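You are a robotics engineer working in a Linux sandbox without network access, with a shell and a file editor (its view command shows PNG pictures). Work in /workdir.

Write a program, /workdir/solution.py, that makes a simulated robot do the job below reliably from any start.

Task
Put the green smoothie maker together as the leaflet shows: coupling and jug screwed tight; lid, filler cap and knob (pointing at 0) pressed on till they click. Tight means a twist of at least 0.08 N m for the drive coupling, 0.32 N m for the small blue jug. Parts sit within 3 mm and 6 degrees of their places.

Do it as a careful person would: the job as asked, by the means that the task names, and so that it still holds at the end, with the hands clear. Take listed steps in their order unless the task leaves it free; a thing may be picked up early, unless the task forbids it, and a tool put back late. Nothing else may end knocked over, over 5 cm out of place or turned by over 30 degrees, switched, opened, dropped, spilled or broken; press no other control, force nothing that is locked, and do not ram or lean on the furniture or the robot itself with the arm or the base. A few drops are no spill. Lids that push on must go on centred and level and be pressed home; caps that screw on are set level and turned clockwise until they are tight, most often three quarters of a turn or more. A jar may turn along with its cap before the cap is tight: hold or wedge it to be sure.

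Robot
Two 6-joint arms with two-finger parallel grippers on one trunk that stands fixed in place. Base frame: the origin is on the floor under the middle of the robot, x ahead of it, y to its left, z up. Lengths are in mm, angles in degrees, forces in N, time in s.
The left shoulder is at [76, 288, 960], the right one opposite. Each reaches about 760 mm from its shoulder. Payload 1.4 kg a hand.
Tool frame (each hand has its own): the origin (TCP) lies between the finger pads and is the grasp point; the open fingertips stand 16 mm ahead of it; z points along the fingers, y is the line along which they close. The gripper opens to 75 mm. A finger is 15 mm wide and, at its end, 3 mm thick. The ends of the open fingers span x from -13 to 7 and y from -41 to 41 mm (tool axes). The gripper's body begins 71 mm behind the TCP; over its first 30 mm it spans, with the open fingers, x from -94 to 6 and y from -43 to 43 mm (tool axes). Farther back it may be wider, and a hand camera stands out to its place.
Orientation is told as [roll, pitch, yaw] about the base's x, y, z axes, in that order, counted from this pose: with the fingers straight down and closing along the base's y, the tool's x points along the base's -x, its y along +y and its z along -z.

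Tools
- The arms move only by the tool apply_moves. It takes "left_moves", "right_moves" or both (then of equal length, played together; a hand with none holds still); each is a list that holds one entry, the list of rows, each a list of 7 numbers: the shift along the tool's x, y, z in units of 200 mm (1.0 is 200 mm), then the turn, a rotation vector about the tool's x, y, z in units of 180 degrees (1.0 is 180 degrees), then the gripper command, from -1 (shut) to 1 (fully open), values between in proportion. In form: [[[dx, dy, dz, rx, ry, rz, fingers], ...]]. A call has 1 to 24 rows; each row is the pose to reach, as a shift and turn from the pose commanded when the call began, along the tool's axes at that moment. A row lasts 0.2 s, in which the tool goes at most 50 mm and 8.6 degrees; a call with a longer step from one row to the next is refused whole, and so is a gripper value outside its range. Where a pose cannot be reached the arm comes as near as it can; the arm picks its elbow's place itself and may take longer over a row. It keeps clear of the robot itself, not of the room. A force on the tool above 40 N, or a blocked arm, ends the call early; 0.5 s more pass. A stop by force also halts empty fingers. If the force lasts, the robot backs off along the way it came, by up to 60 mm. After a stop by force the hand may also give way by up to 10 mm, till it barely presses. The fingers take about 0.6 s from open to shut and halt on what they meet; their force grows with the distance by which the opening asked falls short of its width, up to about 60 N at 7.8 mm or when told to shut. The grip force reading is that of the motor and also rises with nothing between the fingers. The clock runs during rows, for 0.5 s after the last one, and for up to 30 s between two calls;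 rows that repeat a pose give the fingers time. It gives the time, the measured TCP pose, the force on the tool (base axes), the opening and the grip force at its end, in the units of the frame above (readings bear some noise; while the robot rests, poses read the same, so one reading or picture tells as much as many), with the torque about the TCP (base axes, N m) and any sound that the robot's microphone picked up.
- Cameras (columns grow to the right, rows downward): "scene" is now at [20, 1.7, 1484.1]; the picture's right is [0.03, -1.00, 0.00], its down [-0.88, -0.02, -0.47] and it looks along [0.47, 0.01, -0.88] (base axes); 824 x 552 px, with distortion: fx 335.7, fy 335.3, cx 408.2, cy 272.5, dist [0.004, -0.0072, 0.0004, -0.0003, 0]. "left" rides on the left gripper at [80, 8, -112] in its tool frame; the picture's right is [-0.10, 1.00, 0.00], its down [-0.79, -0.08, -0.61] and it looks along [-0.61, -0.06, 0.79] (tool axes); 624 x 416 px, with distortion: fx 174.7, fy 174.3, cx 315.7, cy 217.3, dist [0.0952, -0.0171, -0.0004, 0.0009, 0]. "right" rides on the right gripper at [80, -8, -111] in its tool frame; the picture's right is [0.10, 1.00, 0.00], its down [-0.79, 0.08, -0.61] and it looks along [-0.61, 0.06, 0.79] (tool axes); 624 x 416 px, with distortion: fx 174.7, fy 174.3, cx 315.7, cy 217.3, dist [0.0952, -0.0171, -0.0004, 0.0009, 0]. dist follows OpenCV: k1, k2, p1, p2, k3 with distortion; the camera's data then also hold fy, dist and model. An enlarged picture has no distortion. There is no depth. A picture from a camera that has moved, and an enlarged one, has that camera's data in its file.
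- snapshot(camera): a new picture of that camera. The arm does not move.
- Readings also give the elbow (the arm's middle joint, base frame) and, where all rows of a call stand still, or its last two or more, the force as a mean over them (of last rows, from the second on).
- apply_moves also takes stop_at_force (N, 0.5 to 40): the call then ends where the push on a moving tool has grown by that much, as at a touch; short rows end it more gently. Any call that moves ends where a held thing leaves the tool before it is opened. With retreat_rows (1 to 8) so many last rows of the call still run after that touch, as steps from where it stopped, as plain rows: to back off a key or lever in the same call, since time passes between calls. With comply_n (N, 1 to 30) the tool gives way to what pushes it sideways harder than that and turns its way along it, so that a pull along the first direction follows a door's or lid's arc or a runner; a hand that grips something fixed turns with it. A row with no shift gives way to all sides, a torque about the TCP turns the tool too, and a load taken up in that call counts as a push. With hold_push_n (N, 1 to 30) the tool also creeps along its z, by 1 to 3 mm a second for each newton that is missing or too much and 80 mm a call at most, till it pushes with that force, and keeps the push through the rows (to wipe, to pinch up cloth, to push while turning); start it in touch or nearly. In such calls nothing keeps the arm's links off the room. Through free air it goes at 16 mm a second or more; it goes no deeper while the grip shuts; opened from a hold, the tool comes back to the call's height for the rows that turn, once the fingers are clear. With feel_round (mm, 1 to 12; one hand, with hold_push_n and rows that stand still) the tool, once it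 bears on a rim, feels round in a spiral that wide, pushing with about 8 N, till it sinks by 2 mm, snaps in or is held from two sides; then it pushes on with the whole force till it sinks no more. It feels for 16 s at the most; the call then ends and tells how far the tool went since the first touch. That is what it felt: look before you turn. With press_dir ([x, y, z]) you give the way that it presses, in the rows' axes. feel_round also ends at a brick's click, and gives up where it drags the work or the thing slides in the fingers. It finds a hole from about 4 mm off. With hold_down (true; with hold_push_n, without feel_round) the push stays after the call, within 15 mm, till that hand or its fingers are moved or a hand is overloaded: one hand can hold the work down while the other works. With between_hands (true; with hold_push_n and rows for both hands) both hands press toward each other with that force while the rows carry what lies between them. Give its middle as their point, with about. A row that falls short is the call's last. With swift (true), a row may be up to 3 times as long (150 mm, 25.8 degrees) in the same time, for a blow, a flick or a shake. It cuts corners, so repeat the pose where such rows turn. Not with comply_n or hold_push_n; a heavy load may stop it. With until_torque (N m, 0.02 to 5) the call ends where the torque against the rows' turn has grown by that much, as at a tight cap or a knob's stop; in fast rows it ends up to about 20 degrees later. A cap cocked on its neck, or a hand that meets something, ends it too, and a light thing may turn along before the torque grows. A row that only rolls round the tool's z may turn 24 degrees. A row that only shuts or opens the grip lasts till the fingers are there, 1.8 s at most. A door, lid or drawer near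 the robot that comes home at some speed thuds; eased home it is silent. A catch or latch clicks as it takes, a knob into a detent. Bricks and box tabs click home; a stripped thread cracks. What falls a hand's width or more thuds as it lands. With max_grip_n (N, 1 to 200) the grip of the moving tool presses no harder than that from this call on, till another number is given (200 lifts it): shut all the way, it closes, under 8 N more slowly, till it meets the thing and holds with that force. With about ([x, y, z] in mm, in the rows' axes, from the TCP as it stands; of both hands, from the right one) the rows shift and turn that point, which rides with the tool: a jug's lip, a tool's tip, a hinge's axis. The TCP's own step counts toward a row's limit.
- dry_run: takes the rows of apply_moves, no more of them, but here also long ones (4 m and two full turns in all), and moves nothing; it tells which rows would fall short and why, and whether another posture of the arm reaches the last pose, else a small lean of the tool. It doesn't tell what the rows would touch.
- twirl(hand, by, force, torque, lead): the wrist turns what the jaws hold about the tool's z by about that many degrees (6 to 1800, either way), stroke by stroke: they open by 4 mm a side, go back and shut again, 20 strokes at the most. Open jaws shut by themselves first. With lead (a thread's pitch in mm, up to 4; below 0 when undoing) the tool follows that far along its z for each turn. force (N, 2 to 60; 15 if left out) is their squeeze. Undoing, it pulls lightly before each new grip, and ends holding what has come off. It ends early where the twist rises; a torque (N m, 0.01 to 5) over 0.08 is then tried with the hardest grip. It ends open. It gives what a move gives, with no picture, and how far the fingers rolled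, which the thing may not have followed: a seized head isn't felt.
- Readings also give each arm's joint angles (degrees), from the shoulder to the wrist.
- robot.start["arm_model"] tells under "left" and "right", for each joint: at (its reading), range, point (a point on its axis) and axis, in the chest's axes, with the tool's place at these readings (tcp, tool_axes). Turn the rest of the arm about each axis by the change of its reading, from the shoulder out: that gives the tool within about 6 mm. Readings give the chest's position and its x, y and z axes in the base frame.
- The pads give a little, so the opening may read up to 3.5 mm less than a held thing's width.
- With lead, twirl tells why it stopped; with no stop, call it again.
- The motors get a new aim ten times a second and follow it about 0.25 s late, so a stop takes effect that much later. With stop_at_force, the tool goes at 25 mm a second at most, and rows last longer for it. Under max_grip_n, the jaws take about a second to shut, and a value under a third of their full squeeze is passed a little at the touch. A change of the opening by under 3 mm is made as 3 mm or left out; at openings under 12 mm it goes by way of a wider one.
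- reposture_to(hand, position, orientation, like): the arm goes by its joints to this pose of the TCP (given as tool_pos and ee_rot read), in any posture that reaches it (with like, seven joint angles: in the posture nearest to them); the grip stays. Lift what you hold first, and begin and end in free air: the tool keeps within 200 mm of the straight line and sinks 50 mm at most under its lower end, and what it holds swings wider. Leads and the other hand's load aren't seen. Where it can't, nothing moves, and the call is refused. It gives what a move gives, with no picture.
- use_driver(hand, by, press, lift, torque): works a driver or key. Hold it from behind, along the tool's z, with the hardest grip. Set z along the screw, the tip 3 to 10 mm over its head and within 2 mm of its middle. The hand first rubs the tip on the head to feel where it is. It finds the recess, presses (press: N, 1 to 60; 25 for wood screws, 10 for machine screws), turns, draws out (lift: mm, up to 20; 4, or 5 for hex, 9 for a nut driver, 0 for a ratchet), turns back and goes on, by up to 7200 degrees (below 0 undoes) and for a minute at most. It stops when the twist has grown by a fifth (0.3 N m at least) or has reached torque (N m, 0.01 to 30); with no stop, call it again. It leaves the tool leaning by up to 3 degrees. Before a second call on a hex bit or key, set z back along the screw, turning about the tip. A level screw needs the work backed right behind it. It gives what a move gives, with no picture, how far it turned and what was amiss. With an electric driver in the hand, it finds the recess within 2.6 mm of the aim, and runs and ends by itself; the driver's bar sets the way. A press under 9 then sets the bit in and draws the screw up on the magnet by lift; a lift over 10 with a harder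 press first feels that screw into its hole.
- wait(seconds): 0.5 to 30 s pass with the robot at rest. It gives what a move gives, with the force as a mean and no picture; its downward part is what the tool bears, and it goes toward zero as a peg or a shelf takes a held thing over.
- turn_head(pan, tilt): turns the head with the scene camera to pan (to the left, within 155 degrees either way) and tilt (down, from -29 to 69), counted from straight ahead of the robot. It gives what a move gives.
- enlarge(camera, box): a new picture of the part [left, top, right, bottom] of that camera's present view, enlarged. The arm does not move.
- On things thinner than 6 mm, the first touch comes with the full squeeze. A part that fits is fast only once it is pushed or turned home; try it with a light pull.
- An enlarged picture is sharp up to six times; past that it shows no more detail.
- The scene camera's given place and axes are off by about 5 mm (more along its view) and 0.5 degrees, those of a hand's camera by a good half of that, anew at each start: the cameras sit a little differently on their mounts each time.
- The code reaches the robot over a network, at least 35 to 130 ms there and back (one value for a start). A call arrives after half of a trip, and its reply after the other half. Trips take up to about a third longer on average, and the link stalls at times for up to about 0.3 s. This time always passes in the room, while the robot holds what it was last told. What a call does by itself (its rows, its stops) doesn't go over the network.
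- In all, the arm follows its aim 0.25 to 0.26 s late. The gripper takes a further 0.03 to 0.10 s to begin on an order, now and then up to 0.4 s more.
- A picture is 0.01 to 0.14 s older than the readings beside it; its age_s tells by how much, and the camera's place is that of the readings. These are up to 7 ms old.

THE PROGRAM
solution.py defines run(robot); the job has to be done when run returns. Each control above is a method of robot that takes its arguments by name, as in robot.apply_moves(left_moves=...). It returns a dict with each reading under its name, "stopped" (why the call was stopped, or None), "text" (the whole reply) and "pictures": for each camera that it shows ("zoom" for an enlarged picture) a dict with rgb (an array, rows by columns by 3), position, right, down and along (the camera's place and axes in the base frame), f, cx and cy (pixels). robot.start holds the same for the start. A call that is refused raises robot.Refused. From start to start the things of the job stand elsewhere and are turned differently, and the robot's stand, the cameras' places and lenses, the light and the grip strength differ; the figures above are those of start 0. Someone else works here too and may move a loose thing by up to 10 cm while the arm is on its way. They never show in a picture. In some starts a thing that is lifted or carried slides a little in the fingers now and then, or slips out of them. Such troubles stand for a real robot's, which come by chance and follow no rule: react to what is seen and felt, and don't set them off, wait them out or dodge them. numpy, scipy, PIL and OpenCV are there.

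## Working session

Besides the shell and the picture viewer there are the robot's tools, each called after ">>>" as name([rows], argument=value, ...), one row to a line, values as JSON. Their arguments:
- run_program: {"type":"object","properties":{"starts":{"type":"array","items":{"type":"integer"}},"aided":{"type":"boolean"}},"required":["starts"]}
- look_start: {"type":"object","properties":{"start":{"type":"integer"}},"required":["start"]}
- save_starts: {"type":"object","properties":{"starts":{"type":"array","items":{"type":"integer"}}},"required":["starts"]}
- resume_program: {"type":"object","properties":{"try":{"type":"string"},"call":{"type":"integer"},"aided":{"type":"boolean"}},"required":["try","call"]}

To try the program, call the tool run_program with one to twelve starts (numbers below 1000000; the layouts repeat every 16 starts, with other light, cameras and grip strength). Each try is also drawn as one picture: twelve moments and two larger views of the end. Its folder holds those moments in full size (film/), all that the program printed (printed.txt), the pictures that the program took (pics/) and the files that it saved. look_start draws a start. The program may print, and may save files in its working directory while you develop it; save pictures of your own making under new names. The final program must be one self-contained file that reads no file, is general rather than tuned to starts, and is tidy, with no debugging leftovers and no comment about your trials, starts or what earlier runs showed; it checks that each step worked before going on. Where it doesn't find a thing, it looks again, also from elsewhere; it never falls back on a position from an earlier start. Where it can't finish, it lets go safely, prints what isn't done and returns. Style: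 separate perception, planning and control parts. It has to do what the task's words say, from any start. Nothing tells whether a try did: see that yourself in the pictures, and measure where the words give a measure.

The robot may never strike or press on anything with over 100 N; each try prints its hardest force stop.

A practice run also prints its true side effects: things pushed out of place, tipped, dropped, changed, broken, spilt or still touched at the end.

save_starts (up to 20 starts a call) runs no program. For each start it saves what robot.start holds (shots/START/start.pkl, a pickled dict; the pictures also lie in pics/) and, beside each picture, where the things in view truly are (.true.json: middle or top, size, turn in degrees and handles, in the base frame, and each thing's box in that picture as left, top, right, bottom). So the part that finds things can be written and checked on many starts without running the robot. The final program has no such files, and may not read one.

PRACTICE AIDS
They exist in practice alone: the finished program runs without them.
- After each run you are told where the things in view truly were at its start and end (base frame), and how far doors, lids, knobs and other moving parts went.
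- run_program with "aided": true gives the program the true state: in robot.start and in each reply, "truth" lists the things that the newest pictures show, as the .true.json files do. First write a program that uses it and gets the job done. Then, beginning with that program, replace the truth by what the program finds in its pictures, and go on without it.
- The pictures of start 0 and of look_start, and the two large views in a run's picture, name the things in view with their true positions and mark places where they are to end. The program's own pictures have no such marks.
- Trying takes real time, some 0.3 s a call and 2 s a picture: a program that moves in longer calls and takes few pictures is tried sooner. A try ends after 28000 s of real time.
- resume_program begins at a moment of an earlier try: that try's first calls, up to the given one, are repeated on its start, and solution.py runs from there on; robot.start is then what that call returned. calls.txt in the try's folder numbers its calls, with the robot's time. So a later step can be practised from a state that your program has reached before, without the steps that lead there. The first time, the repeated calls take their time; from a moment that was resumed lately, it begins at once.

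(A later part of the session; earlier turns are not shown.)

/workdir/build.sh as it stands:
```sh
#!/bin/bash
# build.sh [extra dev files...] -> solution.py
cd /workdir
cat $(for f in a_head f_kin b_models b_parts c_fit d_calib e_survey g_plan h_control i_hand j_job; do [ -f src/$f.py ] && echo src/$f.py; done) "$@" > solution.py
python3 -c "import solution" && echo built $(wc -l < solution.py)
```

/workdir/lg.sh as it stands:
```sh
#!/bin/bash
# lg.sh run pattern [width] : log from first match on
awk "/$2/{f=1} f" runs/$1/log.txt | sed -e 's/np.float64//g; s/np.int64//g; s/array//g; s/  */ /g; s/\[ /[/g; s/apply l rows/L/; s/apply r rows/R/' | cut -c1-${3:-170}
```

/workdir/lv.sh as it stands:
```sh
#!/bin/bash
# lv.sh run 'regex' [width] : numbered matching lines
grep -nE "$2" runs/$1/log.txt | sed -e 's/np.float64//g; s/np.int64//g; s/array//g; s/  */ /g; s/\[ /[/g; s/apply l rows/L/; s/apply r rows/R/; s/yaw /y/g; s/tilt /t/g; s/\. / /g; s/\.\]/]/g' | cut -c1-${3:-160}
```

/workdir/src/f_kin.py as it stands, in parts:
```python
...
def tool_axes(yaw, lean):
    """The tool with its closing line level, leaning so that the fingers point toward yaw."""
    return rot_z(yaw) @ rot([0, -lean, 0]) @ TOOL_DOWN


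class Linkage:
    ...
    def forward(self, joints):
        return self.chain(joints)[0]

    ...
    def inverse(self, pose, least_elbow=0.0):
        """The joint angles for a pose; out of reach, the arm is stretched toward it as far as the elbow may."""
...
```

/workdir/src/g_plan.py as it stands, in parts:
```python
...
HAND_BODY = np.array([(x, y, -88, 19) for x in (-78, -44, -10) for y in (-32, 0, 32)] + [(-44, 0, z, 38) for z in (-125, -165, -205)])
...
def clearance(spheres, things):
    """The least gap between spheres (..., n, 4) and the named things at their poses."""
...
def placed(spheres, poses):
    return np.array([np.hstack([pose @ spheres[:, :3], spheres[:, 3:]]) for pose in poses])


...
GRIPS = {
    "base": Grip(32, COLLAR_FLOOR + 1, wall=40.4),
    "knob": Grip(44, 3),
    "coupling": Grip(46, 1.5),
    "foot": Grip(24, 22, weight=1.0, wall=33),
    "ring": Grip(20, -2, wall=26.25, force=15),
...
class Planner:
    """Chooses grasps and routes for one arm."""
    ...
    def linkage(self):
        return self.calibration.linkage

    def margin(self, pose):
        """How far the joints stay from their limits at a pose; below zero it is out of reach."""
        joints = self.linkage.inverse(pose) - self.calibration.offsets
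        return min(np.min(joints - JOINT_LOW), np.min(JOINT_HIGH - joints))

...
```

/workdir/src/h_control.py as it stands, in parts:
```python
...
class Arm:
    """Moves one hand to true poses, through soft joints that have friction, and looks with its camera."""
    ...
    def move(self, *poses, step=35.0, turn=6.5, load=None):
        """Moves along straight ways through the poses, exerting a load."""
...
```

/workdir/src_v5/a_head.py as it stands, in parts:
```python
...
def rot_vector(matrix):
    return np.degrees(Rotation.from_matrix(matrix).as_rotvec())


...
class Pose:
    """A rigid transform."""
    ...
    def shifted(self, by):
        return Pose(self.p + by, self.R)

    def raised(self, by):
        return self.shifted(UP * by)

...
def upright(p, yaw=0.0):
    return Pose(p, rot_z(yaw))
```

>>> run_program(starts=[112,114,115,116,117,119,121,122,123,124,125,127], aided=true)

```text
start 112: the program ran to its end; ended at 435 s after 429 calls; force stops 0; side effects: none; picture: runs/028_start112/film.png
truly, at the start (base frame, mm): green motor base middle [425.0, -21.0, 792.0], turned -56.0 degrees; jug foot middle [306.0, 281.0, 760.0], turned 83.0 degrees; sealing ring middle [352.0, 182.0, 754.0], turned -45.0 degrees; speed knob middle [183.0, 162.0, 753.0], turned -115.0 degrees; drive coupling middle [285.0, 115.0, 750.0], turned -45.0 degrees; small blue jug middle [730.0, -208.0, 819.0], turned 144.0 degrees; small black lid middle [569.0, -201.0, 759.0], turned -36.0 degrees; yellow filler cap middle [685.0, -318.0, 758.0], turned -36.0 degrees; baking tray middle [282.0, 197.0, 746.0], turned -45.0 degrees; leaflet middle [632.0, 345.0, 873.0], turned -34.0 degrees
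truly, at the end (base frame, mm): green motor base middle [425.0, -21.0, 792.0], turned -56.0 degrees; jug foot middle [306.0, 281.0, 760.0], turned 83.0 degrees; sealing ring middle [352.0, 182.0, 754.0], turned -45.0 degrees; speed knob middle [176.0, 183.0, 753.0], turned -116.0 degrees; drive coupling middle [281.0, 109.0, 750.0], turned -39.0 degrees; small blue jug middle [730.0, -208.0, 819.0], turned 144.0 degrees; small black lid middle [569.0, -201.0, 759.0], turned -36.0 degrees; yellow filler cap middle [685.0, -318.0, 758.0], turned -36.0 degrees; baking tray middle [281.0, 197.0, 746.0], turned -45.0 degrees; leaflet middle [632.0, 345.0, 873.0], turned -34.0 degrees
knob: it found no way there; nothing moved
knob: the base is not where it was
left hand: it found no way there; nothing moved
knob: the fingers do not get down to the knob
left hand: it found no way there; nothing moved
knob: the base is not where it was
knob: the base is not where it was
left hand: it found no way there; nothing moved
knob: the base is not where it was
knob: the base is not where it was
left hand: it found no way there; nothing moved
knob: the fingers do not get down to the knob
Not done: knob, coupling, foot, ring, jug, lid, cap

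start 114: the program ran to its end; ended at 807 s after 733 calls; force stops 0; side effects: none; picture: runs/028_start114/film.png
truly, at the start (base frame, mm): green motor base middle [458.0, 6.0, 792.0], turned 139.0 degrees; jug foot middle [295.0, 265.0, 760.0], turned 131.0 degrees; sealing ring middle [351.0, 162.0, 754.0], turned -42.0 degrees; speed knob middle [210.0, 117.0, 753.0], turned -124.0 degrees; drive coupling middle [287.0, 92.0, 750.0], turned -42.0 degrees; small blue jug middle [703.0, -198.0, 819.0], turned 136.0 degrees; small black lid middle [544.0, -168.0, 759.0], turned -44.0 degrees; yellow filler cap middle [643.0, -300.0, 758.0], turned -44.0 degrees; baking tray middle [280.0, 173.0, 746.0], turned -42.0 degrees; leaflet middle [554.0, 343.0, 873.0], turned -60.0 degrees
truly, at the end (base frame, mm): green motor base middle [458.0, 6.0, 792.0], turned 139.0 degrees; jug foot middle [435.0, -20.0, 848.0], turned 139.0 degrees; sealing ring middle [434.0, -19.0, 854.0], turned -58.0 degrees; speed knob middle [497.0, 50.0, 783.0], turned 134.0 degrees; drive coupling middle [435.0, -21.0, 838.0], turned -38.0 degrees; small blue jug middle [450.0, -5.0, 931.0], turned -136.0 degrees; small black lid middle [435.0, -20.0, 1011.0], turned -7.0 degrees; yellow filler cap middle [435.0, -20.0, 1032.0], turned -10.0 degrees; baking tray middle [280.0, 173.0, 746.0], turned -42.0 degrees; leaflet middle [554.0, 343.0, 873.0], turned -60.0 degrees
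knob: the knob has slipped
The smoothie maker is put together.

start 115: the program ran to its end; ended at 651 s after 569 calls; force stops 0; side effects: none; picture: runs/028_start115/film.png
truly, at the start (base frame, mm): green motor base middle [411.0, -28.0, 792.0], turned 132.0 degrees; jug foot middle [279.0, 299.0, 760.0], turned 128.0 degrees; sealing ring middle [355.0, 177.0, 754.0], turned -43.0 degrees; speed knob middle [220.0, 129.0, 753.0], turned -93.0 degrees; drive coupling middle [290.0, 108.0, 750.0], turned -43.0 degrees; small blue jug middle [730.0, -171.0, 819.0], turned 140.0 degrees; small black lid middle [569.0, -155.0, 759.0], turned -40.0 degrees; yellow filler cap middle [679.0, -278.0, 758.0], turned -40.0 degrees; baking tray middle [284.0, 190.0, 746.0], turned -43.0 degrees; leaflet middle [562.0, 325.0, 873.0], turned -47.0 degrees
truly, at the end (base frame, mm): green motor base middle [411.0, -28.0, 792.0], turned 132.0 degrees; jug foot middle [383.0, -51.0, 848.0], turned 132.0 degrees; sealing ring middle [382.0, -50.0, 854.0], turned -73.0 degrees; speed knob middle [454.0, 11.0, 783.0], turned 132.0 degrees; drive coupling middle [384.0, -51.0, 838.0], turned -54.0 degrees; small blue jug middle [730.0, -171.0, 819.0], turned 140.0 degrees; small black lid middle [569.0, -155.0, 759.0], turned -40.0 degrees; yellow filler cap middle [679.0, -278.0, 758.0], turned -40.0 degrees; baking tray middle [284.0, 190.0, 746.0], turned -43.0 degrees; leaflet middle [562.0, 325.0, 873.0], turned -47.0 degrees
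jug: the jug and its seat are not both within reach
jug: the jug and its seat are not both within reach
jug: the jug and its seat are not both within reach
jug: the jug and its seat are not both within reach
jug: the jug and its seat are not both within reach
jug: the jug and its seat are not both within reach
jug: the jug and its seat are not both within reach
jug: the jug and its seat are not both within reach
Not done: jug, lid, cap

start 116: the program ran to its end; ended at 800 s after 723 calls; force stops 0; side effects: none; picture: runs/028_start116/film.png
truly, at the start (base frame, mm): green motor base middle [499.0, -116.0, 792.0], turned -96.0 degrees; jug foot middle [518.0, 157.0, 760.0], turned 171.0 degrees; sealing ring middle [546.0, 71.0, 754.0], turned -88.0 degrees; speed knob middle [444.0, 247.0, 753.0], turned -107.0 degrees; drive coupling middle [451.0, 67.0, 750.0], turned -88.0 degrees; small blue jug middle [601.0, -466.0, 819.0], turned 95.0 degrees; small black lid middle [499.0, -340.0, 759.0], turned -85.0 degrees; yellow filler cap middle [489.0, -505.0, 758.0], turned -85.0 degrees; baking tray middle [551.0, -414.0, 746.0], turned -85.0 degrees
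truly, at the end (base frame, mm): green motor base middle [483.0, -83.0, 792.0], turned -92.0 degrees; jug foot middle [519.0, -86.0, 848.0], turned 88.0 degrees; sealing ring middle [519.0, -86.0, 854.0], turned -93.0 degrees; speed knob middle [425.0, -81.0, 783.0], turned -91.0 degrees; drive coupling middle [519.0, -85.0, 838.0], turned -100.0 degrees; small blue jug middle [536.0, -73.0, 931.0], turned -141.0 degrees; small black lid middle [519.0, -86.0, 1011.0], turned -54.0 degrees; yellow filler cap middle [519.0, -86.0, 1032.0], turned -35.0 degrees; baking tray middle [551.0, -414.0, 746.0], turned -85.0 degrees
The smoothie maker is put together.

start 117: the program ran to its end; ended at 891 s after 813 calls; force stops 0; side effects: none; picture: runs/028_start117/film.png
truly, at the start (base frame, mm): green motor base middle [481.0, -99.0, 792.0], turned -88.0 degrees; jug foot middle [617.0, 226.0, 760.0], turned 60.0 degrees; sealing ring middle [578.0, 80.0, 754.0], turned -90.0 degrees; speed knob middle [512.0, 155.0, 753.0], turned 109.0 degrees; drive coupling middle [483.0, 80.0, 750.0], turned -90.0 degrees; small blue jug middle [564.0, -461.0, 819.0], turned 92.0 degrees; small black lid middle [470.0, -330.0, 759.0], turned -88.0 degrees; yellow filler cap middle [450.0, -494.0, 758.0], turned -88.0 degrees; baking tray middle [517.0, -406.0, 746.0], turned -88.0 degrees
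truly, at the end (base frame, mm): green motor base middle [481.0, -99.0, 792.0], turned -88.0 degrees; jug foot middle [516.0, -97.0, 848.0], turned 92.0 degrees; sealing ring middle [515.0, -98.0, 854.0], turned -114.0 degrees; speed knob middle [422.0, -101.0, 783.0], turned -87.0 degrees; small blue jug middle [531.0, -82.0, 931.0], turned -136.0 degrees; small black lid middle [516.0, -97.0, 1011.0], turned -57.0 degrees; yellow filler cap middle [516.0, -97.0, 1033.0], turned -38.0 degrees; baking tray middle [517.0, -406.0, 746.0], turned -88.0 degrees
ring: the seat of the ring is out of reach
ring: the seat of the ring is out of reach
The smoothie maker is put together.

start 119: the program ran to its end; ended at 911 s after 855 calls; force stops 0; side effects: none; picture: runs/028_start119/film.png
truly, at the start (base frame, mm): green motor base middle [528.0, -18.0, 792.0], turned -97.0 degrees; jug foot middle [542.0, 311.0, 760.0], turned 28.0 degrees; sealing ring middle [574.0, 174.0, 754.0], turned -88.0 degrees; speed knob middle [438.0, 225.0, 753.0], turned 137.0 degrees; drive coupling middle [479.0, 171.0, 750.0], turned -88.0 degrees; small blue jug middle [570.0, -326.0, 819.0], turned 91.0 degrees; small black lid middle [477.0, -194.0, 759.0], turned -89.0 degrees; yellow filler cap middle [455.0, -357.0, 758.0], turned -89.0 degrees; baking tray middle [524.0, -271.0, 746.0], turned -89.0 degrees; baking tray middle [533.0, 232.0, 746.0], turned -88.0 degrees
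truly, at the end (base frame, mm): green motor base middle [487.0, -2.0, 792.0], turned -99.0 degrees; jug foot middle [523.0, -8.0, 848.0], turned 81.0 degrees; sealing ring middle [523.0, -8.0, 854.0], turned -109.0 degrees; speed knob middle [430.0, 7.0, 783.0], turned -98.0 degrees; drive coupling middle [522.0, -7.0, 838.0], turned -108.0 degrees; small blue jug middle [531.0, 12.0, 931.0], turned -110.0 degrees; small black lid middle [523.0, -8.0, 1011.0], turned -69.0 degrees; yellow filler cap middle [523.0, -8.0, 1033.0], turned -44.0 degrees; baking tray middle [524.0, -271.0, 746.0], turned -89.0 degrees; baking tray middle [533.0, 232.0, 746.0], turned -88.0 degrees
coupling: stopped in row 3 (left hand): the held thing left the tool
foot: the foot is not where it was
The smoothie maker is put together.

start 121: the program ran to its end; ended at 543 s after 487 calls; force stops 1, the hardest at 40 N; side effects: none; picture: runs/028_start121/film.png
truly, at the start (base frame, mm): green motor base middle [582.0, -69.0, 792.0], turned 95.0 degrees; jug foot middle [598.0, 254.0, 760.0], turned -40.0 degrees; sealing ring middle [552.0, 120.0, 754.0], turned -96.0 degrees; speed knob middle [455.0, 320.0, 753.0], turned -125.0 degrees; drive coupling middle [457.0, 130.0, 750.0], turned -96.0 degrees; small blue jug middle [617.0, -389.0, 819.0], turned 104.0 degrees; small black lid middle [497.0, -280.0, 759.0], turned -76.0 degrees; yellow filler cap middle [512.0, -444.0, 758.0], turned -76.0 degrees; baking tray middle [559.0, -345.0, 746.0], turned -76.0 degrees; baking tray middle [518.0, 184.0, 746.0], turned -96.0 degrees
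truly, at the end (base frame, mm): green motor base middle [465.0, -39.0, 792.0], turned 99.0 degrees; jug foot middle [598.0, 254.0, 760.0], turned -40.0 degrees; sealing ring middle [552.0, 120.0, 754.0], turned -96.0 degrees; speed knob middle [523.0, -30.0, 785.0], turned -54.0 degrees; drive coupling middle [457.0, 130.0, 750.0], turned -96.0 degrees; small blue jug middle [617.0, -389.0, 819.0], turned 104.0 degrees; small black lid middle [497.0, -280.0, 759.0], turned -76.0 degrees; yellow filler cap middle [512.0, -444.0, 758.0], turned -76.0 degrees; baking tray middle [559.0, -345.0, 746.0], turned -76.0 degrees
knob: the knob is out of reach
knob: the knob is not where it was
knob: the knob is not where it was
knob: stopped in row 1 (left hand): the force on the tool passed its limit at 40 N (the readings are from after the stop)
knob: the fingers do not get down to the knob
knob: the knob is not where it was
knob: the knob is not where it was
knob: the knob is not where it was
Not done: knob, coupling, foot, ring, jug, lid, cap

start 122: the program ran to its end; ended at 793 s after 719 calls; force stops 0; side effects: none; picture: runs/028_start122/film.png
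truly, at the start (base frame, mm): green motor base middle [505.0, -4.0, 792.0], turned -85.0 degrees; jug foot middle [559.0, 310.0, 760.0], turned -172.0 degrees; sealing ring middle [528.0, 180.0, 754.0], turned -90.0 degrees; speed knob middle [421.0, 314.0, 753.0], turned -131.0 degrees; drive coupling middle [433.0, 180.0, 750.0], turned -90.0 degrees; small blue jug middle [568.0, -336.0, 819.0], turned 93.0 degrees; small black lid middle [472.0, -205.0, 759.0], turned -87.0 degrees; yellow filler cap middle [454.0, -369.0, 758.0], turned -87.0 degrees; baking tray middle [488.0, 240.0, 746.0], turned -90.0 degrees; baking tray middle [520.0, -281.0, 746.0], turned -87.0 degrees
truly, at the end (base frame, mm): green motor base middle [434.0, -11.0, 792.0], turned -86.0 degrees; jug foot middle [469.0, -10.0, 848.0], turned 94.0 degrees; sealing ring middle [469.0, -9.0, 854.0], turned -102.0 degrees; speed knob middle [376.0, -15.0, 783.0], turned -85.0 degrees; drive coupling middle [470.0, -9.0, 838.0], turned -95.0 degrees; small blue jug middle [486.0, 3.0, 931.0], turned -142.0 degrees; small black lid middle [469.0, -10.0, 1011.0], turned -47.0 degrees; yellow filler cap middle [469.0, -10.0, 1032.0], turned -43.0 degrees; baking tray middle [489.0, 240.0, 746.0], turned -90.0 degrees; baking tray middle [520.0, -281.0, 746.0], turned -87.0 degrees
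The smoothie maker is put together.

start 123: the program ran to its end; ended at 922 s after 788 calls; force stops 0; side effects: none; picture: runs/028_start123/film.png
truly, at the start (base frame, mm): green motor base middle [492.0, -121.0, 792.0], turned -82.0 degrees; jug foot middle [568.0, 185.0, 760.0], turned 5.0 degrees; sealing ring middle [560.0, 82.0, 754.0], turned -88.0 degrees; speed knob middle [431.0, 264.0, 753.0], turned 93.0 degrees; drive coupling middle [465.0, 79.0, 750.0], turned -88.0 degrees; small blue jug middle [552.0, -441.0, 819.0], turned 83.0 degrees; small black lid middle [478.0, -297.0, 759.0], turned -97.0 degrees; yellow filler cap middle [434.0, -456.0, 758.0], turned -97.0 degrees; baking tray middle [518.0, 141.0, 746.0], turned -88.0 degrees; baking tray middle [514.0, -380.0, 746.0], turned -97.0 degrees
truly, at the end (base frame, mm): green motor base middle [475.0, -126.0, 792.0], turned -99.0 degrees; jug foot middle [510.0, -130.0, 848.0], turned -99.0 degrees; sealing ring middle [511.0, -131.0, 854.0], turned -108.0 degrees; speed knob middle [417.0, -117.0, 783.0], turned -100.0 degrees; drive coupling middle [510.0, -131.0, 838.0], turned -107.0 degrees; small blue jug middle [530.0, -121.0, 931.0], turned -154.0 degrees; small black lid middle [510.0, -130.0, 1011.0], turned -83.0 degrees; yellow filler cap middle [510.0, -130.0, 1032.0], turned -52.0 degrees; baking tray middle [514.0, -380.0, 746.0], turned -97.0 degrees
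knob: the fingers do not get down to the knob
knob: the base is not where it was
coupling: stopped in row 2 (left hand): the held thing left the tool
The smoothie maker is put together.

start 124: the program ran to its end; ended at 843 s after 675 calls; force stops 0; side effects: none; picture: runs/028_start124/film.png
truly, at the start (base frame, mm): green motor base middle [524.0, 15.0, 792.0], turned -92.0 degrees; jug foot middle [542.0, 353.0, 760.0], turned -120.0 degrees; sealing ring middle [525.0, 216.0, 754.0], turned -83.0 degrees; speed knob middle [421.0, 276.0, 753.0], turned 172.0 degrees; drive coupling middle [431.0, 204.0, 750.0], turned -83.0 degrees; small blue jug middle [561.0, -284.0, 819.0], turned 98.0 degrees; small black lid middle [453.0, -163.0, 759.0], turned -82.0 degrees; yellow filler cap middle [451.0, -328.0, 758.0], turned -82.0 degrees; baking tray middle [509.0, -234.0, 746.0], turned -82.0 degrees; baking tray middle [478.0, 270.0, 746.0], turned -83.0 degrees
truly, at the end (base frame, mm): green motor base middle [426.0, 2.0, 792.0], turned -97.0 degrees; jug foot middle [460.0, -2.0, 848.0], turned -97.0 degrees; sealing ring middle [459.0, -1.0, 854.0], turned -126.0 degrees; speed knob middle [368.0, 10.0, 783.0], turned -96.0 degrees; small blue jug middle [508.0, -450.0, 778.0], turned 153.0 degrees; small black lid middle [453.0, -163.0, 759.0], turned -82.0 degrees; yellow filler cap middle [443.0, -318.0, 758.0], turned -85.0 degrees; baking tray middle [478.0, 270.0, 746.0], turned -83.0 degrees; baking tray middle [509.0, -234.0, 746.0], turned -82.0 degrees
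knob: the base is not where it was
ring: stopped in row 1 (left hand): the held thing left the tool
jug: stopped in row 4 (right hand): the held thing left the tool
jug: the jug is not where it was
jug: the jug can't be found
jug: the jug can't be found
jug: the jug can't be found
jug: the jug can't be found
jug: the jug can't be found
jug: the jug can't be found
Not done: jug, lid, cap

start 125: the program ran to its end; ended at 820 s after 731 calls; force stops 0; side effects: none; picture: runs/028_start125/film.png
truly, at the start (base frame, mm): green motor base middle [584.0, 47.0, 792.0], turned -86.0 degrees; jug foot middle [568.0, 349.0, 760.0], turned -73.0 degrees; sealing ring middle [562.0, 229.0, 754.0], turned -93.0 degrees; speed knob middle [432.0, 347.0, 753.0], turned 133.0 degrees; drive coupling middle [467.0, 234.0, 750.0], turned -93.0 degrees; small blue jug middle [609.0, -277.0, 819.0], turned 86.0 degrees; small black lid middle [528.0, -137.0, 759.0], turned -94.0 degrees; yellow filler cap middle [493.0, -298.0, 758.0], turned -94.0 degrees; baking tray middle [525.0, 291.0, 746.0], turned -93.0 degrees; baking tray middle [568.0, -217.0, 746.0], turned -94.0 degrees
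truly, at the end (base frame, mm): green motor base middle [475.0, 2.0, 792.0], turned -88.0 degrees; jug foot middle [510.0, 2.0, 848.0], turned -88.0 degrees; sealing ring middle [509.0, 2.0, 854.0], turned -101.0 degrees; speed knob middle [417.0, 0.0, 783.0], turned -87.0 degrees; drive coupling middle [510.0, 3.0, 838.0], turned -101.0 degrees; small blue jug middle [522.0, 20.0, 931.0], turned -125.0 degrees; small black lid middle [510.0, 2.0, 1011.0], turned -71.0 degrees; yellow filler cap middle [510.0, 2.0, 1033.0], turned -59.0 degrees; baking tray middle [525.0, 291.0, 746.0], turned -93.0 degrees
The smoothie maker is put together.

start 127: the program ran to its end; ended at 665 s after 591 calls; force stops 0; side effects: none; picture: runs/028_start127/film.png
truly, at the start (base frame, mm): green motor base middle [418.0, -31.0, 792.0], turned -59.0 degrees; jug foot middle [290.0, 300.0, 760.0], turned 148.0 degrees; sealing ring middle [352.0, 182.0, 754.0], turned -45.0 degrees; speed knob middle [231.0, 175.0, 753.0], turned -96.0 degrees; drive coupling middle [285.0, 115.0, 750.0], turned -45.0 degrees; small blue jug middle [765.0, -201.0, 819.0], turned 116.0 degrees; small black lid middle [625.0, -121.0, 759.0], turned -64.0 degrees; baking tray middle [281.0, 197.0, 746.0], turned -45.0 degrees; leaflet middle [525.0, 404.0, 873.0], turned -45.0 degrees
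truly, at the end (base frame, mm): green motor base middle [416.0, -30.0, 792.0], turned -61.0 degrees; jug foot middle [447.0, -12.0, 848.0], turned 119.0 degrees; sealing ring middle [447.0, -12.0, 854.0], turned -63.0 degrees; speed knob middle [365.0, -58.0, 783.0], turned -61.0 degrees; small blue jug middle [765.0, -201.0, 819.0], turned 116.0 degrees; small black lid middle [625.0, -121.0, 759.0], turned -64.0 degrees; yellow filler cap middle [675.0, -278.0, 758.0], turned -64.0 degrees; leaflet middle [525.0, 404.0, 873.0], turned -45.0 degrees; baking tray middle [282.0, 197.0, 746.0], turned -45.0 degrees
jug: the jug and its seat are not both within reach
jug: the jug and its seat are not both within reach
jug: the jug and its seat are not both within reach
jug: the jug and its seat are not both within reach
jug: the jug and its seat are not both within reach
jug: the jug and its seat are not both within reach
jug: the jug and its seat are not both within reach
jug: the jug and its seat are not both within reach
Not done: jug, lid, cap
```

```bash
cd /workdir; ./lv.sh 028_start115 '^(plan|find|TROUBLE|DONE)' 150 | awk '/DONE ring/{f=1} f' | head -24; ./lv.sh 028_start127 '^(plan|find|TROUBLE|DONE)' 150 | awk '/DONE ring/{f=1} f' | head -14
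```

```text
605:DONE ring
607:plan ((-inf), ((-180), (40), 1), (-171.4086758364615))
609:find base [593 567] [641 570.7 740.3] y39.9 t0.2 q 0.35 true base [384.6 -51.8 740 ] y42.0 t0
610:find base [476 30] [392.9 -57.6 738.8] y-11.7 t0.2 q 0.00 true base [384.6 -51.8 740 ] y42.0 t0
611:find jug [803 -174] [732.7 -157.9 741.4] y-39.1 t0.7 q 0.86 true jug [713.5 -157.2 744 ] y-40.0 t0
612:find lid [581 -153] [584.9 -155.1 742.2] y0.0 t0.5 q 0.92 true lid [569 -155 744] y-40.0 t0
613:find cap [695 -279] [697.2 -278.8 742.6] y3.2 t0.1 q 0.99 true cap [679 -278 744] y-40.0 t0
614:TROUBLE jug the jug and its seat are not both within reach
616:find base [596 567] [645.1 572.3 739.6] y-3.5 t0.8 q 0.31 true base [384.6 -51.8 740 ] y42.0 t0
617:find base [473 30] [390.4 -56.2 740.4] y-12.3 t0.1 q 0.00 true base [384.6 -51.8 740 ] y42.0 t0
618:find jug [803 -174] [732.7 -157.9 741.4] y-39.1 t0.7 q 0.86 true jug [713.5 -157.2 744 ] y-40.0 t0
619:find lid [581 -153] [584.9 -155.1 742.2] y0.0 t0.5 q 0.92 true lid [569 -155 744] y-40.0 t0
620:find cap [695 -279] [697.2 -278.8 742.5] y3.4 t0.1 q 0.99 true cap [679 -278 744] y-40.0 t0
621:plan ((-inf), ((-180), (40), 1), (-171.41088092919495))
623:find base [596 567] [645.2 572.4 739.4] y-3.6 t0.8 q 0.31 true base [384.6 -51.8 740 ] y42.0 t0
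624:find base [476 30] [393.1 -57.8 738.1] y-11.5 t0.1 q 0.00 true base [384.6 -51.8 740 ] y42.0 t0
625:find jug [803 -174] [732.6 -157.9 741.5] y-39.1 t0.7 q 0.86 true jug [713.5 -157.2 744 ] y-40.0 t0
626:find lid [581 -153] [584.8 -155.1 742.3] y0.0 t0.5 q 0.92 true lid [569 -155 744] y-40.0 t0
627:find cap [695 -279] [697.2 -278.8 742.6] y3.5 t0.1 q 0.99 true cap [679 -278 744] y-40.0 t0
628:TROUBLE jug the jug and its seat are not both within reach
630:find base [596 567] [643.8 573.9 739.1] y-0.8 t0.3 q 0.28 true base [384.6 -51.8 740 ] y42.0 t0
631:find base [476 30] [392.8 -57 738.5] y-14.3 t0.5 q 0.00 true base [384.6 -51.8 740 ] y42.0 t0
632:find jug [803 -174] [732.6 -157.9 741.5] y-39.1 t0.7 q 0.86 true jug [713.5 -157.2 744 ] y-40.0 t0
633:find lid [581 -153] [584.9 -155.1 742.2] y0.0 t0.5 q 0.91 true lid [569 -155 744] y-40.0 t0
623:DONE ring
625:plan ((-inf), ((-180), (40), 1), (177.86672570165626))
627:find base [401 -60] [450.6 -22.3 735.2] y-151.7 t0.9 q 0.00 true base [447 -12.8 740 ] y-151.0 t0
628:find jug [824 -222] [760.1 -194.9 739.7] y-63.4 t0.2 q 0.86 true jug [755.6 -181.7 744 ] y-64.0 t0
629:find lid [623 -132] [626.7 -131.8 741.1] y0.0 t0.3 q 0.91 true lid [625 -121 744] y-64.0 t0
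630:find cap [674 -288] [676.3 -290.1 741.1] y-0.9 t0.2 q 0.96 true cap [675 -278 744] y-64.0 t0
631:TROUBLE jug the jug and its seat are not both within reach
633:find base [401 -60] [450.6 -22.4 735.3] y-151.7 t0.9 q 0.00 true base [447 -12.8 740 ] y-151.0 t0
634:find jug [824 -222] [760.2 -194.9 739.7] y-63.4 t0.2 q 0.86 true jug [755.6 -181.7 744 ] y-64.0 t0
635:find lid [623 -132] [626.7 -131.8 741.1] y0.0 t0.3 q 0.91 true lid [625 -121 744] y-64.0 t0
636:find cap [674 -288] [676.2 -290 741.2] y-3.4 t0.3 q 0.99 true cap [675 -278 744] y-64.0 t0
637:plan ((-inf), ((-180), (40), 1), (177.86231236501635))
639:find base [401 -60] [450.6 -22.4 735.2] y-151.7 t0.9 q 0.00 true base [447 -12.8 740 ] y-151.0 t0
640:find jug [824 -222] [760.3 -194.9 739.6] y-63.4 t0.2 q 0.84 true jug [755.6 -181.7 744 ] y-64.0 t0
```

```bash
cd /workdir && ./lg.sh 028_start112 '^plan' 230 | head -60
```

```text
plan ((0.1602379074722009), ((-40), (-35), 0), (-160.17300572947266))
 #52 t73.8 L 9 p[202.2 140.2 817.2] F[-0.1 0.1 0.5] T[0.01, 0.05, 0.06] w43.9/0 left hand out of reach, approached as far as the arm can: row 7 (row 7: the arm would meet the robot's body; short by 6.0 mm and 1.0 degrees)
 #53 t74.7 repos {'hand': 'left', 'position': [202.2, 140.2, 817.2], 'orientation': [-2.9, 27.7, -36.6], 'like': [42.8, 35.1, 0.0, 109.9, 62.2, 84.3, 5.5]} l rows 0 p[202.4 140.4 817.5] F[0.3 0.4 -0.8] T[-0.02, 0.01, -0.01] w43.9/
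look knob [180.1 162.2 748.7] yaw 64.1 tilt 0.0 q 0.99 127 moved [-0.8 1. 4.7] true knob [183. 162. 744.] yaw 65.0 tilt 0
 #55 t75.9 L 2 p[191.4 143.6 805.4] F[0.3 0.6 0.8] T[0.04, 0.03, 0.04] w43.9/0 left hand out of reach, approached as far as the arm can: row 1 (row 1: the arm would meet the robot's body; short by 7.0 mm and 1.0 degrees)
 #56 t76.7 repos {'hand': 'left', 'position': [191.4, 143.6, 805.4], 'orientation': [-3.1, 29.0, -39.0], 'like': [44.3, 36.6, 0.0, 112.0, 60.1, 84.3, 4.7]} l rows 0 p[191.5 143.7 805.8] F[-0.9 -0.8 0.7] T[0.03, 0.0, 0.02] w43.9/0 
look knob [180.5 162.7 749.1] yaw 64.6 tilt 0.1 q 0.92 127 moved [0.4 0.4 0.4] true knob [183. 162. 744.] yaw 65.0 tilt 0
 #58 t78.0 L 7 p[188.3 145.7 800.3] F[0.9 -0.1 -0.1] T[0.04, 0.03, -0.04] w43.9/0 left hand out of reach, approached as far as the arm can: row 2 (row 2: the arm would meet the robot's body; short by 8.0 mm and 1.0 degrees)
TROUBLE knob it found no way there; nothing moved
 #60 t82.9 L 21 p[234.4 440.1 999.8] F[0.3 -1.2 -0.4] T[0.01, -0.04, 0.03] w43.9/0 
 #61 t84.1 turn_ {'pan': 0, 'tilt': 57} 
find base [371. -60.] [449.9 5.6 737.8] yaw -145.7 tilt 0.4 q 0.96 true base [454.4 -1.1 740. ] yaw -146.0 tilt 0
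find jug [779. -213.] [711.2 -189.4 740.4] yaw -36.3 tilt 0.4 q 0.88 true jug [712.6 -195.4 744. ] yaw -36.0 tilt 0
find lid [557. -195.] [563.9 -193.8 742.1] yaw -0.0 tilt 0.5 q 0.92 true lid [569. -201. 744.] yaw -36.0 tilt 0
find cap [677. -309.] [680.9 -311.4 741.1] yaw -4.0 tilt 0.3 q 0.97 true cap [685. -318. 744.] yaw -36.0 tilt 0
find ring [350. 192.] [347.4 189.5 753.3] yaw -0.1 tilt 0.2 q 0.93 true ring [352. 182. 752.] yaw -45.0 tilt 0
find foot [287. 276.] [301.9 289. 743.6] yaw 82.3 tilt 0.4 q 0.90 true foot [306. 281. 744.] yaw 83.0 tilt 0
find coupling [278. 123.] [279.9 122.3 745.3] yaw 0.0 tilt 0.2 q 0.91 true coupling [285. 115. 744.] yaw -45.0 tilt 0
find knob [182. 177.] [196. 142.2 743.9] yaw -0.6 tilt 0.1 q 0.00 true knob [183. 162. 744.] yaw 65.0 tilt 0
find knob [665. 420.] [638.1 394.5 744. ] yaw -7.0 tilt 0.0 q 0.00 true knob [183. 162. 744.] yaw 65.0 tilt 0
find knob [758. 501.] [728.7 498. 744.1] yaw 1.0 tilt 0.0 q 0.00 true knob [183. 162. 744.] yaw 65.0 tilt 0
find knob [548. 465.] [550.7 466.4 743.8] yaw -145.2 tilt 0.1 q 0.60 true knob [183. 162. 744.] yaw 65.0 tilt 0
find knob [833. 273.] [835.3 258.3 743.9] yaw 97.3 tilt 0.1 q 0.00 true knob [183. 162. 744.] yaw 65.0 tilt 0
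find knob [743. 342.] [761.9 307.4 743.8] yaw -0.9 tilt 0.1 q 0.00 true knob [183. 162. 744.] yaw 65.0 tilt 0
find knob [578. 477.] [548.9 468.9 744. ] yaw -116.1 tilt 0.1 q 0.54 true knob [183. 162. 744.] yaw 65.0 tilt 0
find knob [653. 495.] [644.8 501.3 744. ] yaw -36.4 tilt 0.0 q 0.46 true knob [183. 162. 744.] yaw 65.0 tilt 0
plan ((0.20101318957709835), ((-35), (-35), 0), (-159.6585674547496))
 #79 t97.5 L 21 p[193.8 151.2 804.8] F[0.4 0. 0.6] T[0.02, -0.03, 0.01] w43.9/0 left hand out of reach, approached as far as the arm can: row 20 (row 20: the arm would meet the robot's body; short by 9.0 mm and 1.0 degrees)
 #80 t98.4 repos {'hand': 'left', 'position': [193.8, 151.2, 804.8], 'orientation': [-3.7, 31.0, -38.7], 'like': [42.6, 38.0, 0.0, 111.3, 61.4, 84.3, 3.4]} l rows 0 p[193.8 152.2 804.9] F[-0.6 0.4 0.1] T[0.0, -0.05, 0.01] w43.9/0 
look knob [180.4 162.9 749.6] yaw 64.4 tilt 0.3 q 0.95 127 moved [-0.1 0.2 0.6] true knob [183. 162. 744.] yaw 65.0 tilt 0
 #82 t99.4 L 1 p[189.4 151.4 796.5] F[-0.3 0.9 0.6] T[0.03, -0.04, -0.04] w43.9/0 left hand out of reach, approached as far as the arm can: row 1 (row 1: the arm would meet the robot's body; short by 20.0 mm and 1.0 degrees)
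 #83 t100.3 repos {'hand': 'left', 'position': [189.4, 151.4, 796.5], 'orientation': [-3.9, 30.8, -38.9], 'like': [43.1, 38.6, 0.0, 112.6, 59.3, 84.0, 3.6]} l rows 0 p[189.9 151.9 796.9] F[-0.4 -0.6 -0.3] T[0.01, -0.01, 0.03] w43.
look knob [179.9 162.4 749.8] yaw 64.3 tilt 0.2 q 0.93 127 moved [-0.5 -0.5 0.1] true knob [183. 162. 744.] yaw 65.0 tilt 0
 #85 t101.9 L 6 p[182.4 151.9 777.6] F[0. -0.2 0. ] T[-0.01, 0.02, -0.03] w43.9/0 left hand out of reach, approached as far as the arm can: row 4 (row 4: the arm would meet the robot's body; short by 3.0 mm and 0.0 degrees)
 #86 t102.7 repos {'hand': 'left', 'position': [182.4, 151.9, 777.6], 'orientation': [-3.5, 31.5, -38.8], 'like': [44.0, 41.6, 0.0, 113.7, 55.8, 83.8, 4.5]} l rows 0 p[182.9 152.4 777.8] F[0.4 -0.7 0. ] T[-0.01, -0.02, -0.01] w43.
 #87 t103.6 L 1 p[178.9 151.9 763.3] F[-0.4 -0.4 0. ] T[0.04, -0.02, -0.02] w43.9/0 
 #88 t104.5 L 1 p[177.6 152.9 761.3] F[0.6 1. 5.1] T[-0.2, -0.54, -0.01] w43.9/1 
 #89 t105.3 L 1 p[178. 152.6 762. ] F[1.8 0. 3.7] T[-0.12, -0.39, 0.03] w43.9/0 
 #90 t106.2 L 1 p[177.8 152.3 761.7] F[0.3 1.1 5.3] T[-0.2, -0.53, 0.1] w44.2/0 
 #91 t107.0 L 1 p[177.6 152. 761.3] F[1.5 2.6 6.8] T[-0.24, -0.73, 0.06] w43.9/0 
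 #92 t107.8 L 1 p[177.4 151.9 763.3] F[0.2 0.2 -0.5] T[0.02, 0.01, -0.02] w43.9/0 
reach knob [-0.3 1.4 4.5]
 #93 t109.4 apply {'max_grip_n': 200} l rows 1 p[177.4 151.9 763.5] F[-0.2 0. 1. ] T[0.01, -0.02, -0.02] w30.3/60 
look knob [180.2 163.3 749.8] yaw 64.3 tilt 0.3 q 0.89 100 moved [0.3 1. 0.1] true knob [184. 163. 744.] yaw 65.0 tilt 1
 #95 t110.8 L 3 p[178.4 152.1 779.6] F[1.5 -0.9 -0.7] T[-0.01, -0.01, 0.02] w30.3/60 left hand out of reach, approached as far as the arm can: row 3 (row 3: the arm would meet the robot's body; short by 7.0 mm and 0.0 degrees)
 #96 t111.7 repos {'hand': 'left', 'position': [178.4, 152.1, 779.6], 'orientation': [-4.5, 33.0, -38.3], 'like': [43.8, 42.2, 0.0, 113.4, 56.9, 82.6, 4.6]} l rows 0 p[178.3 152.2 779.1] F[-0.3 0.4 -0.7] T[-0.03, 0.03, 0.01] w30.3
held knob [180.8 163.2 766. ] yaw 64.1 tilt 0.5 q 0.89 102 moved [-0.1 -0. 0.1] true knob [185. 163. 760.] yaw 65.0 tilt 1
 #98 t116.5 L 19 p[354.9 -62.3 879.6] F[-0.6 2.4 -0.5] T[-0.03, 0.02, 0.03] w30.3/60 
look base [448.8 7.8 738.4] yaw -145.9 tilt 0.0 q 0.39 97 moved [-1.1 2.1 -1.6] true base [454.4 -1.1 740. ] yaw -146.0 tilt 0
 #100 t118.6 L 3 p[354.9 -62.4 879.7] F[-1.2 2.2 -1.2] T[-0.03, 0.02, 0.04] w30.3/60 
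look base [424.5 -18.6 744.2] yaw -137.3 tilt 3.9 q 0.49 285 moved [-25.4 -24.3 4.2] true base [454.4 -1.1 740. ] yaw -146.0 tilt 0
TROUBLE knob the base is not where it was
 #102 t122.3 L 4 p[358.5 -70.5 895.7] F[1.4 -1.4 0.2] T[-0.09, -0.04, 0.05] w30.3/60 
 #103 t127.0 L 20 p[176.5 153.2 783. ] F[0.9 -0.9 -0.9] T[0.04, -0.02, -0.03] w30.3/60 
 #104 t128.2 L 3 p[179. 152.4 767.1] F[-0.5 -0.5 0.7] T[0.06, 0.03, -0.02] w30.3/60 
 #105 t129.6 L 3 p[176.2 154.5 764.8] F[1.7 -1.5 3.6] T[-0.16, -0.45, 0.04] w30.3/60 
 #106 t130.4 L 1 p[175.5 154.1 765.4] F[-0.9 -0.1 1.1] T[-0.05, -0.16, -0.05] w30.3/60 
 #107 t131.5 L 1 p[175.8 154.4 765.3] F[-1.1 -0.3 0.2] T[-0.02, 0.0, -0.03] w44.5/0 
 #108 t132.3 L 3 p[176. 154.5 765.6] F[-0.4 -0.5 -0.1] T[-0.02, -0.01, -0.04] w44.5/0 left hand out of reach, approached as far as the arm can: row 1 (row 1: the arm would meet the robot's body; short by 10.0 mm and 0.0 degrees)
 #109 t133.2 repos {'hand': 'left', 'position': [176.0, 154.5, 765.6], 'orientation': [-3.7, 34.9, -38.1], 'like': [44.0, 46.0, 0.0, 112.4, 56.1, 83.0, 4.9]} l rows 0 p[175.9 154.4 765.3] F[-0.5 0.2 -0.2] T[0.02, 0.01, -0.02] w44.
```

```bash
cd /workdir && cat > exp9.py <<'EOF'

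def run(robot):
    import re
    out = []
    for name, side in (('left', 1), ('right', -1)):
        A = Arm(robot, name); P = Planner(A.calibration)
        A.move(Pose([300, 300 * side, 1000], tool_axes(0, 0)))
        for place in ((175, 155), (195, 140), (215, 120)):
            for lean in range(-55, 60, 10):
                for yaw in range(-180, 180, 15):
                    pose = GRIPS['knob'].pose(upright((*place, 744)), yaw, lean)
                    if min(P.margin(pose), P.margin(pose.raised(30))) < 1 or clearance(placed(HAND_BODY, [pose]), {'mounting plate': Pose()})[0] < 0: continue
                    js = np.linspace(A.linkage.inverse(A.command), A.linkage.inverse(pose.raised(30).shifted([60, 0, 60])), 8)[1:]
                    rows = [A.command.inv @ p for p in [A.linkage.forward(j) for j in js] + [pose.raised(30), pose]]
                    try:
                        t = robot.dry_run(**{name + '_moves': [[[*map(float, s.p / 200), *map(float, rot_vector(s.R) / 180), 0.2] for s in rows]]})['text']
                    except robot.Refused as e: t = 'refused ' + str(e)
                    out.append((side, place, lean, yaw, t))
    pickle.dump(out, open('exp.pkl', 'wb')); print(len(out))
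EOF
./build.sh harness.py exp9.py
```

```text
built 2154
```

>>> run_program(starts=[112])

```text
start 112: the program ran to its end; ended at 63 s after 450 calls; force stops 0; side effects: none; picture: runs/029_start112/film.png
truly, at the start (base frame, mm): green motor base middle [425.0, -21.0, 792.0], turned -56.0 degrees; jug foot middle [306.0, 281.0, 760.0], turned 83.0 degrees; sealing ring middle [352.0, 182.0, 754.0], turned -45.0 degrees; speed knob middle [183.0, 162.0, 753.0], turned -115.0 degrees; drive coupling middle [285.0, 115.0, 750.0], turned -45.0 degrees; small blue jug middle [730.0, -208.0, 819.0], turned 144.0 degrees; small black lid middle [569.0, -201.0, 759.0], turned -36.0 degrees; yellow filler cap middle [685.0, -318.0, 758.0], turned -36.0 degrees; baking tray middle [282.0, 197.0, 746.0], turned -45.0 degrees; leaflet middle [632.0, 345.0, 873.0], turned -34.0 degrees
truly, at the end (base frame, mm): green motor base middle [425.0, -21.0, 792.0], turned -56.0 degrees; jug foot middle [306.0, 281.0, 760.0], turned 83.0 degrees; sealing ring middle [352.0, 182.0, 754.0], turned -45.0 degrees; speed knob middle [183.0, 162.0, 753.0], turned -115.0 degrees; drive coupling middle [285.0, 115.0, 750.0], turned -45.0 degrees; small blue jug middle [730.0, -208.0, 819.0], turned 144.0 degrees; small black lid middle [569.0, -201.0, 759.0], turned -36.0 degrees; yellow filler cap middle [685.0, -318.0, 758.0], turned -36.0 degrees; baking tray middle [282.0, 197.0, 746.0], turned -45.0 degrees; leaflet middle [632.0, 345.0, 873.0], turned -34.0 degrees; baking tray middle [658.0, -211.0, 746.0], turned -36.0 degrees
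448
```

```bash
cd /workdir && ls && wc -l src/*.py && cat build.sh
```

```text
__pycache__
base1.pkl
baseviews.pkl
build.sh
bundle.py
cal12.pkl
cal12b.pkl
dev.py
dev_run.py
devvis.py
dv.py
ed.py
exp1.py
exp2.py
exp3.py
exp4.py
exp5.py
exp6.py
exp7.py
exp8.py
exp9.py
exp_knob.py
exp_left.py
exp_pull.py
fails.py
glyphs.pkl
harness.py
ik.py
ims_base.pkl
ims_foot.pkl
ims_knob.pkl
kin.py
lg.sh
lv.sh
mont.py
pics
res1.pkl
runs
shapes0.py
shapes1.py
shots
solution.py
src
src_v1
src_v2
src_v3
src_v4
src_v5
start0
t1.py
t10.py
t11.py
t12.py
t13.py
t14.py
t15.py
t16.py
t17.py
t18.py
t19.py
t2.py
t20.py
t21.py
t22.py
t23.py
t24.py
t25.py
t26.py
t27.py
t28.py
t29.py
t3.py
t30.py
t31.py
t32.py
t33.py
t34.py
t35.py
t36.py
t37.py
t38.py
t39.py
t4.py
t40.py
t41.py
t42.py
t43.py
t5.py
t6.py
t7.py
t8.py
t9.py
vis0.py
which.py
   109 src/a_head.py
   148 src/b_models.py
    83 src/b_parts.py
   221 src/c_fit.py
   250 src/d_calib.py
   120 src/e_survey.py
    70 src/f_kin.py
   295 src/g_plan.py
   225 src/h_control.py
   374 src/i_hand.py
   184 src/j_job.py
  2079 total
#!/bin/bash
# build.sh [extra dev files...] -> solution.py
cd /workdir
cat $(for f in a_head f_kin b_models b_parts c_fit d_calib e_survey g_plan h_control i_hand j_job; do [ -f src/$f.py ] && echo src/$f.py; done) "$@" > solution.py
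python3 -c "import solution" && echo built $(wc -l < solution.py)
```

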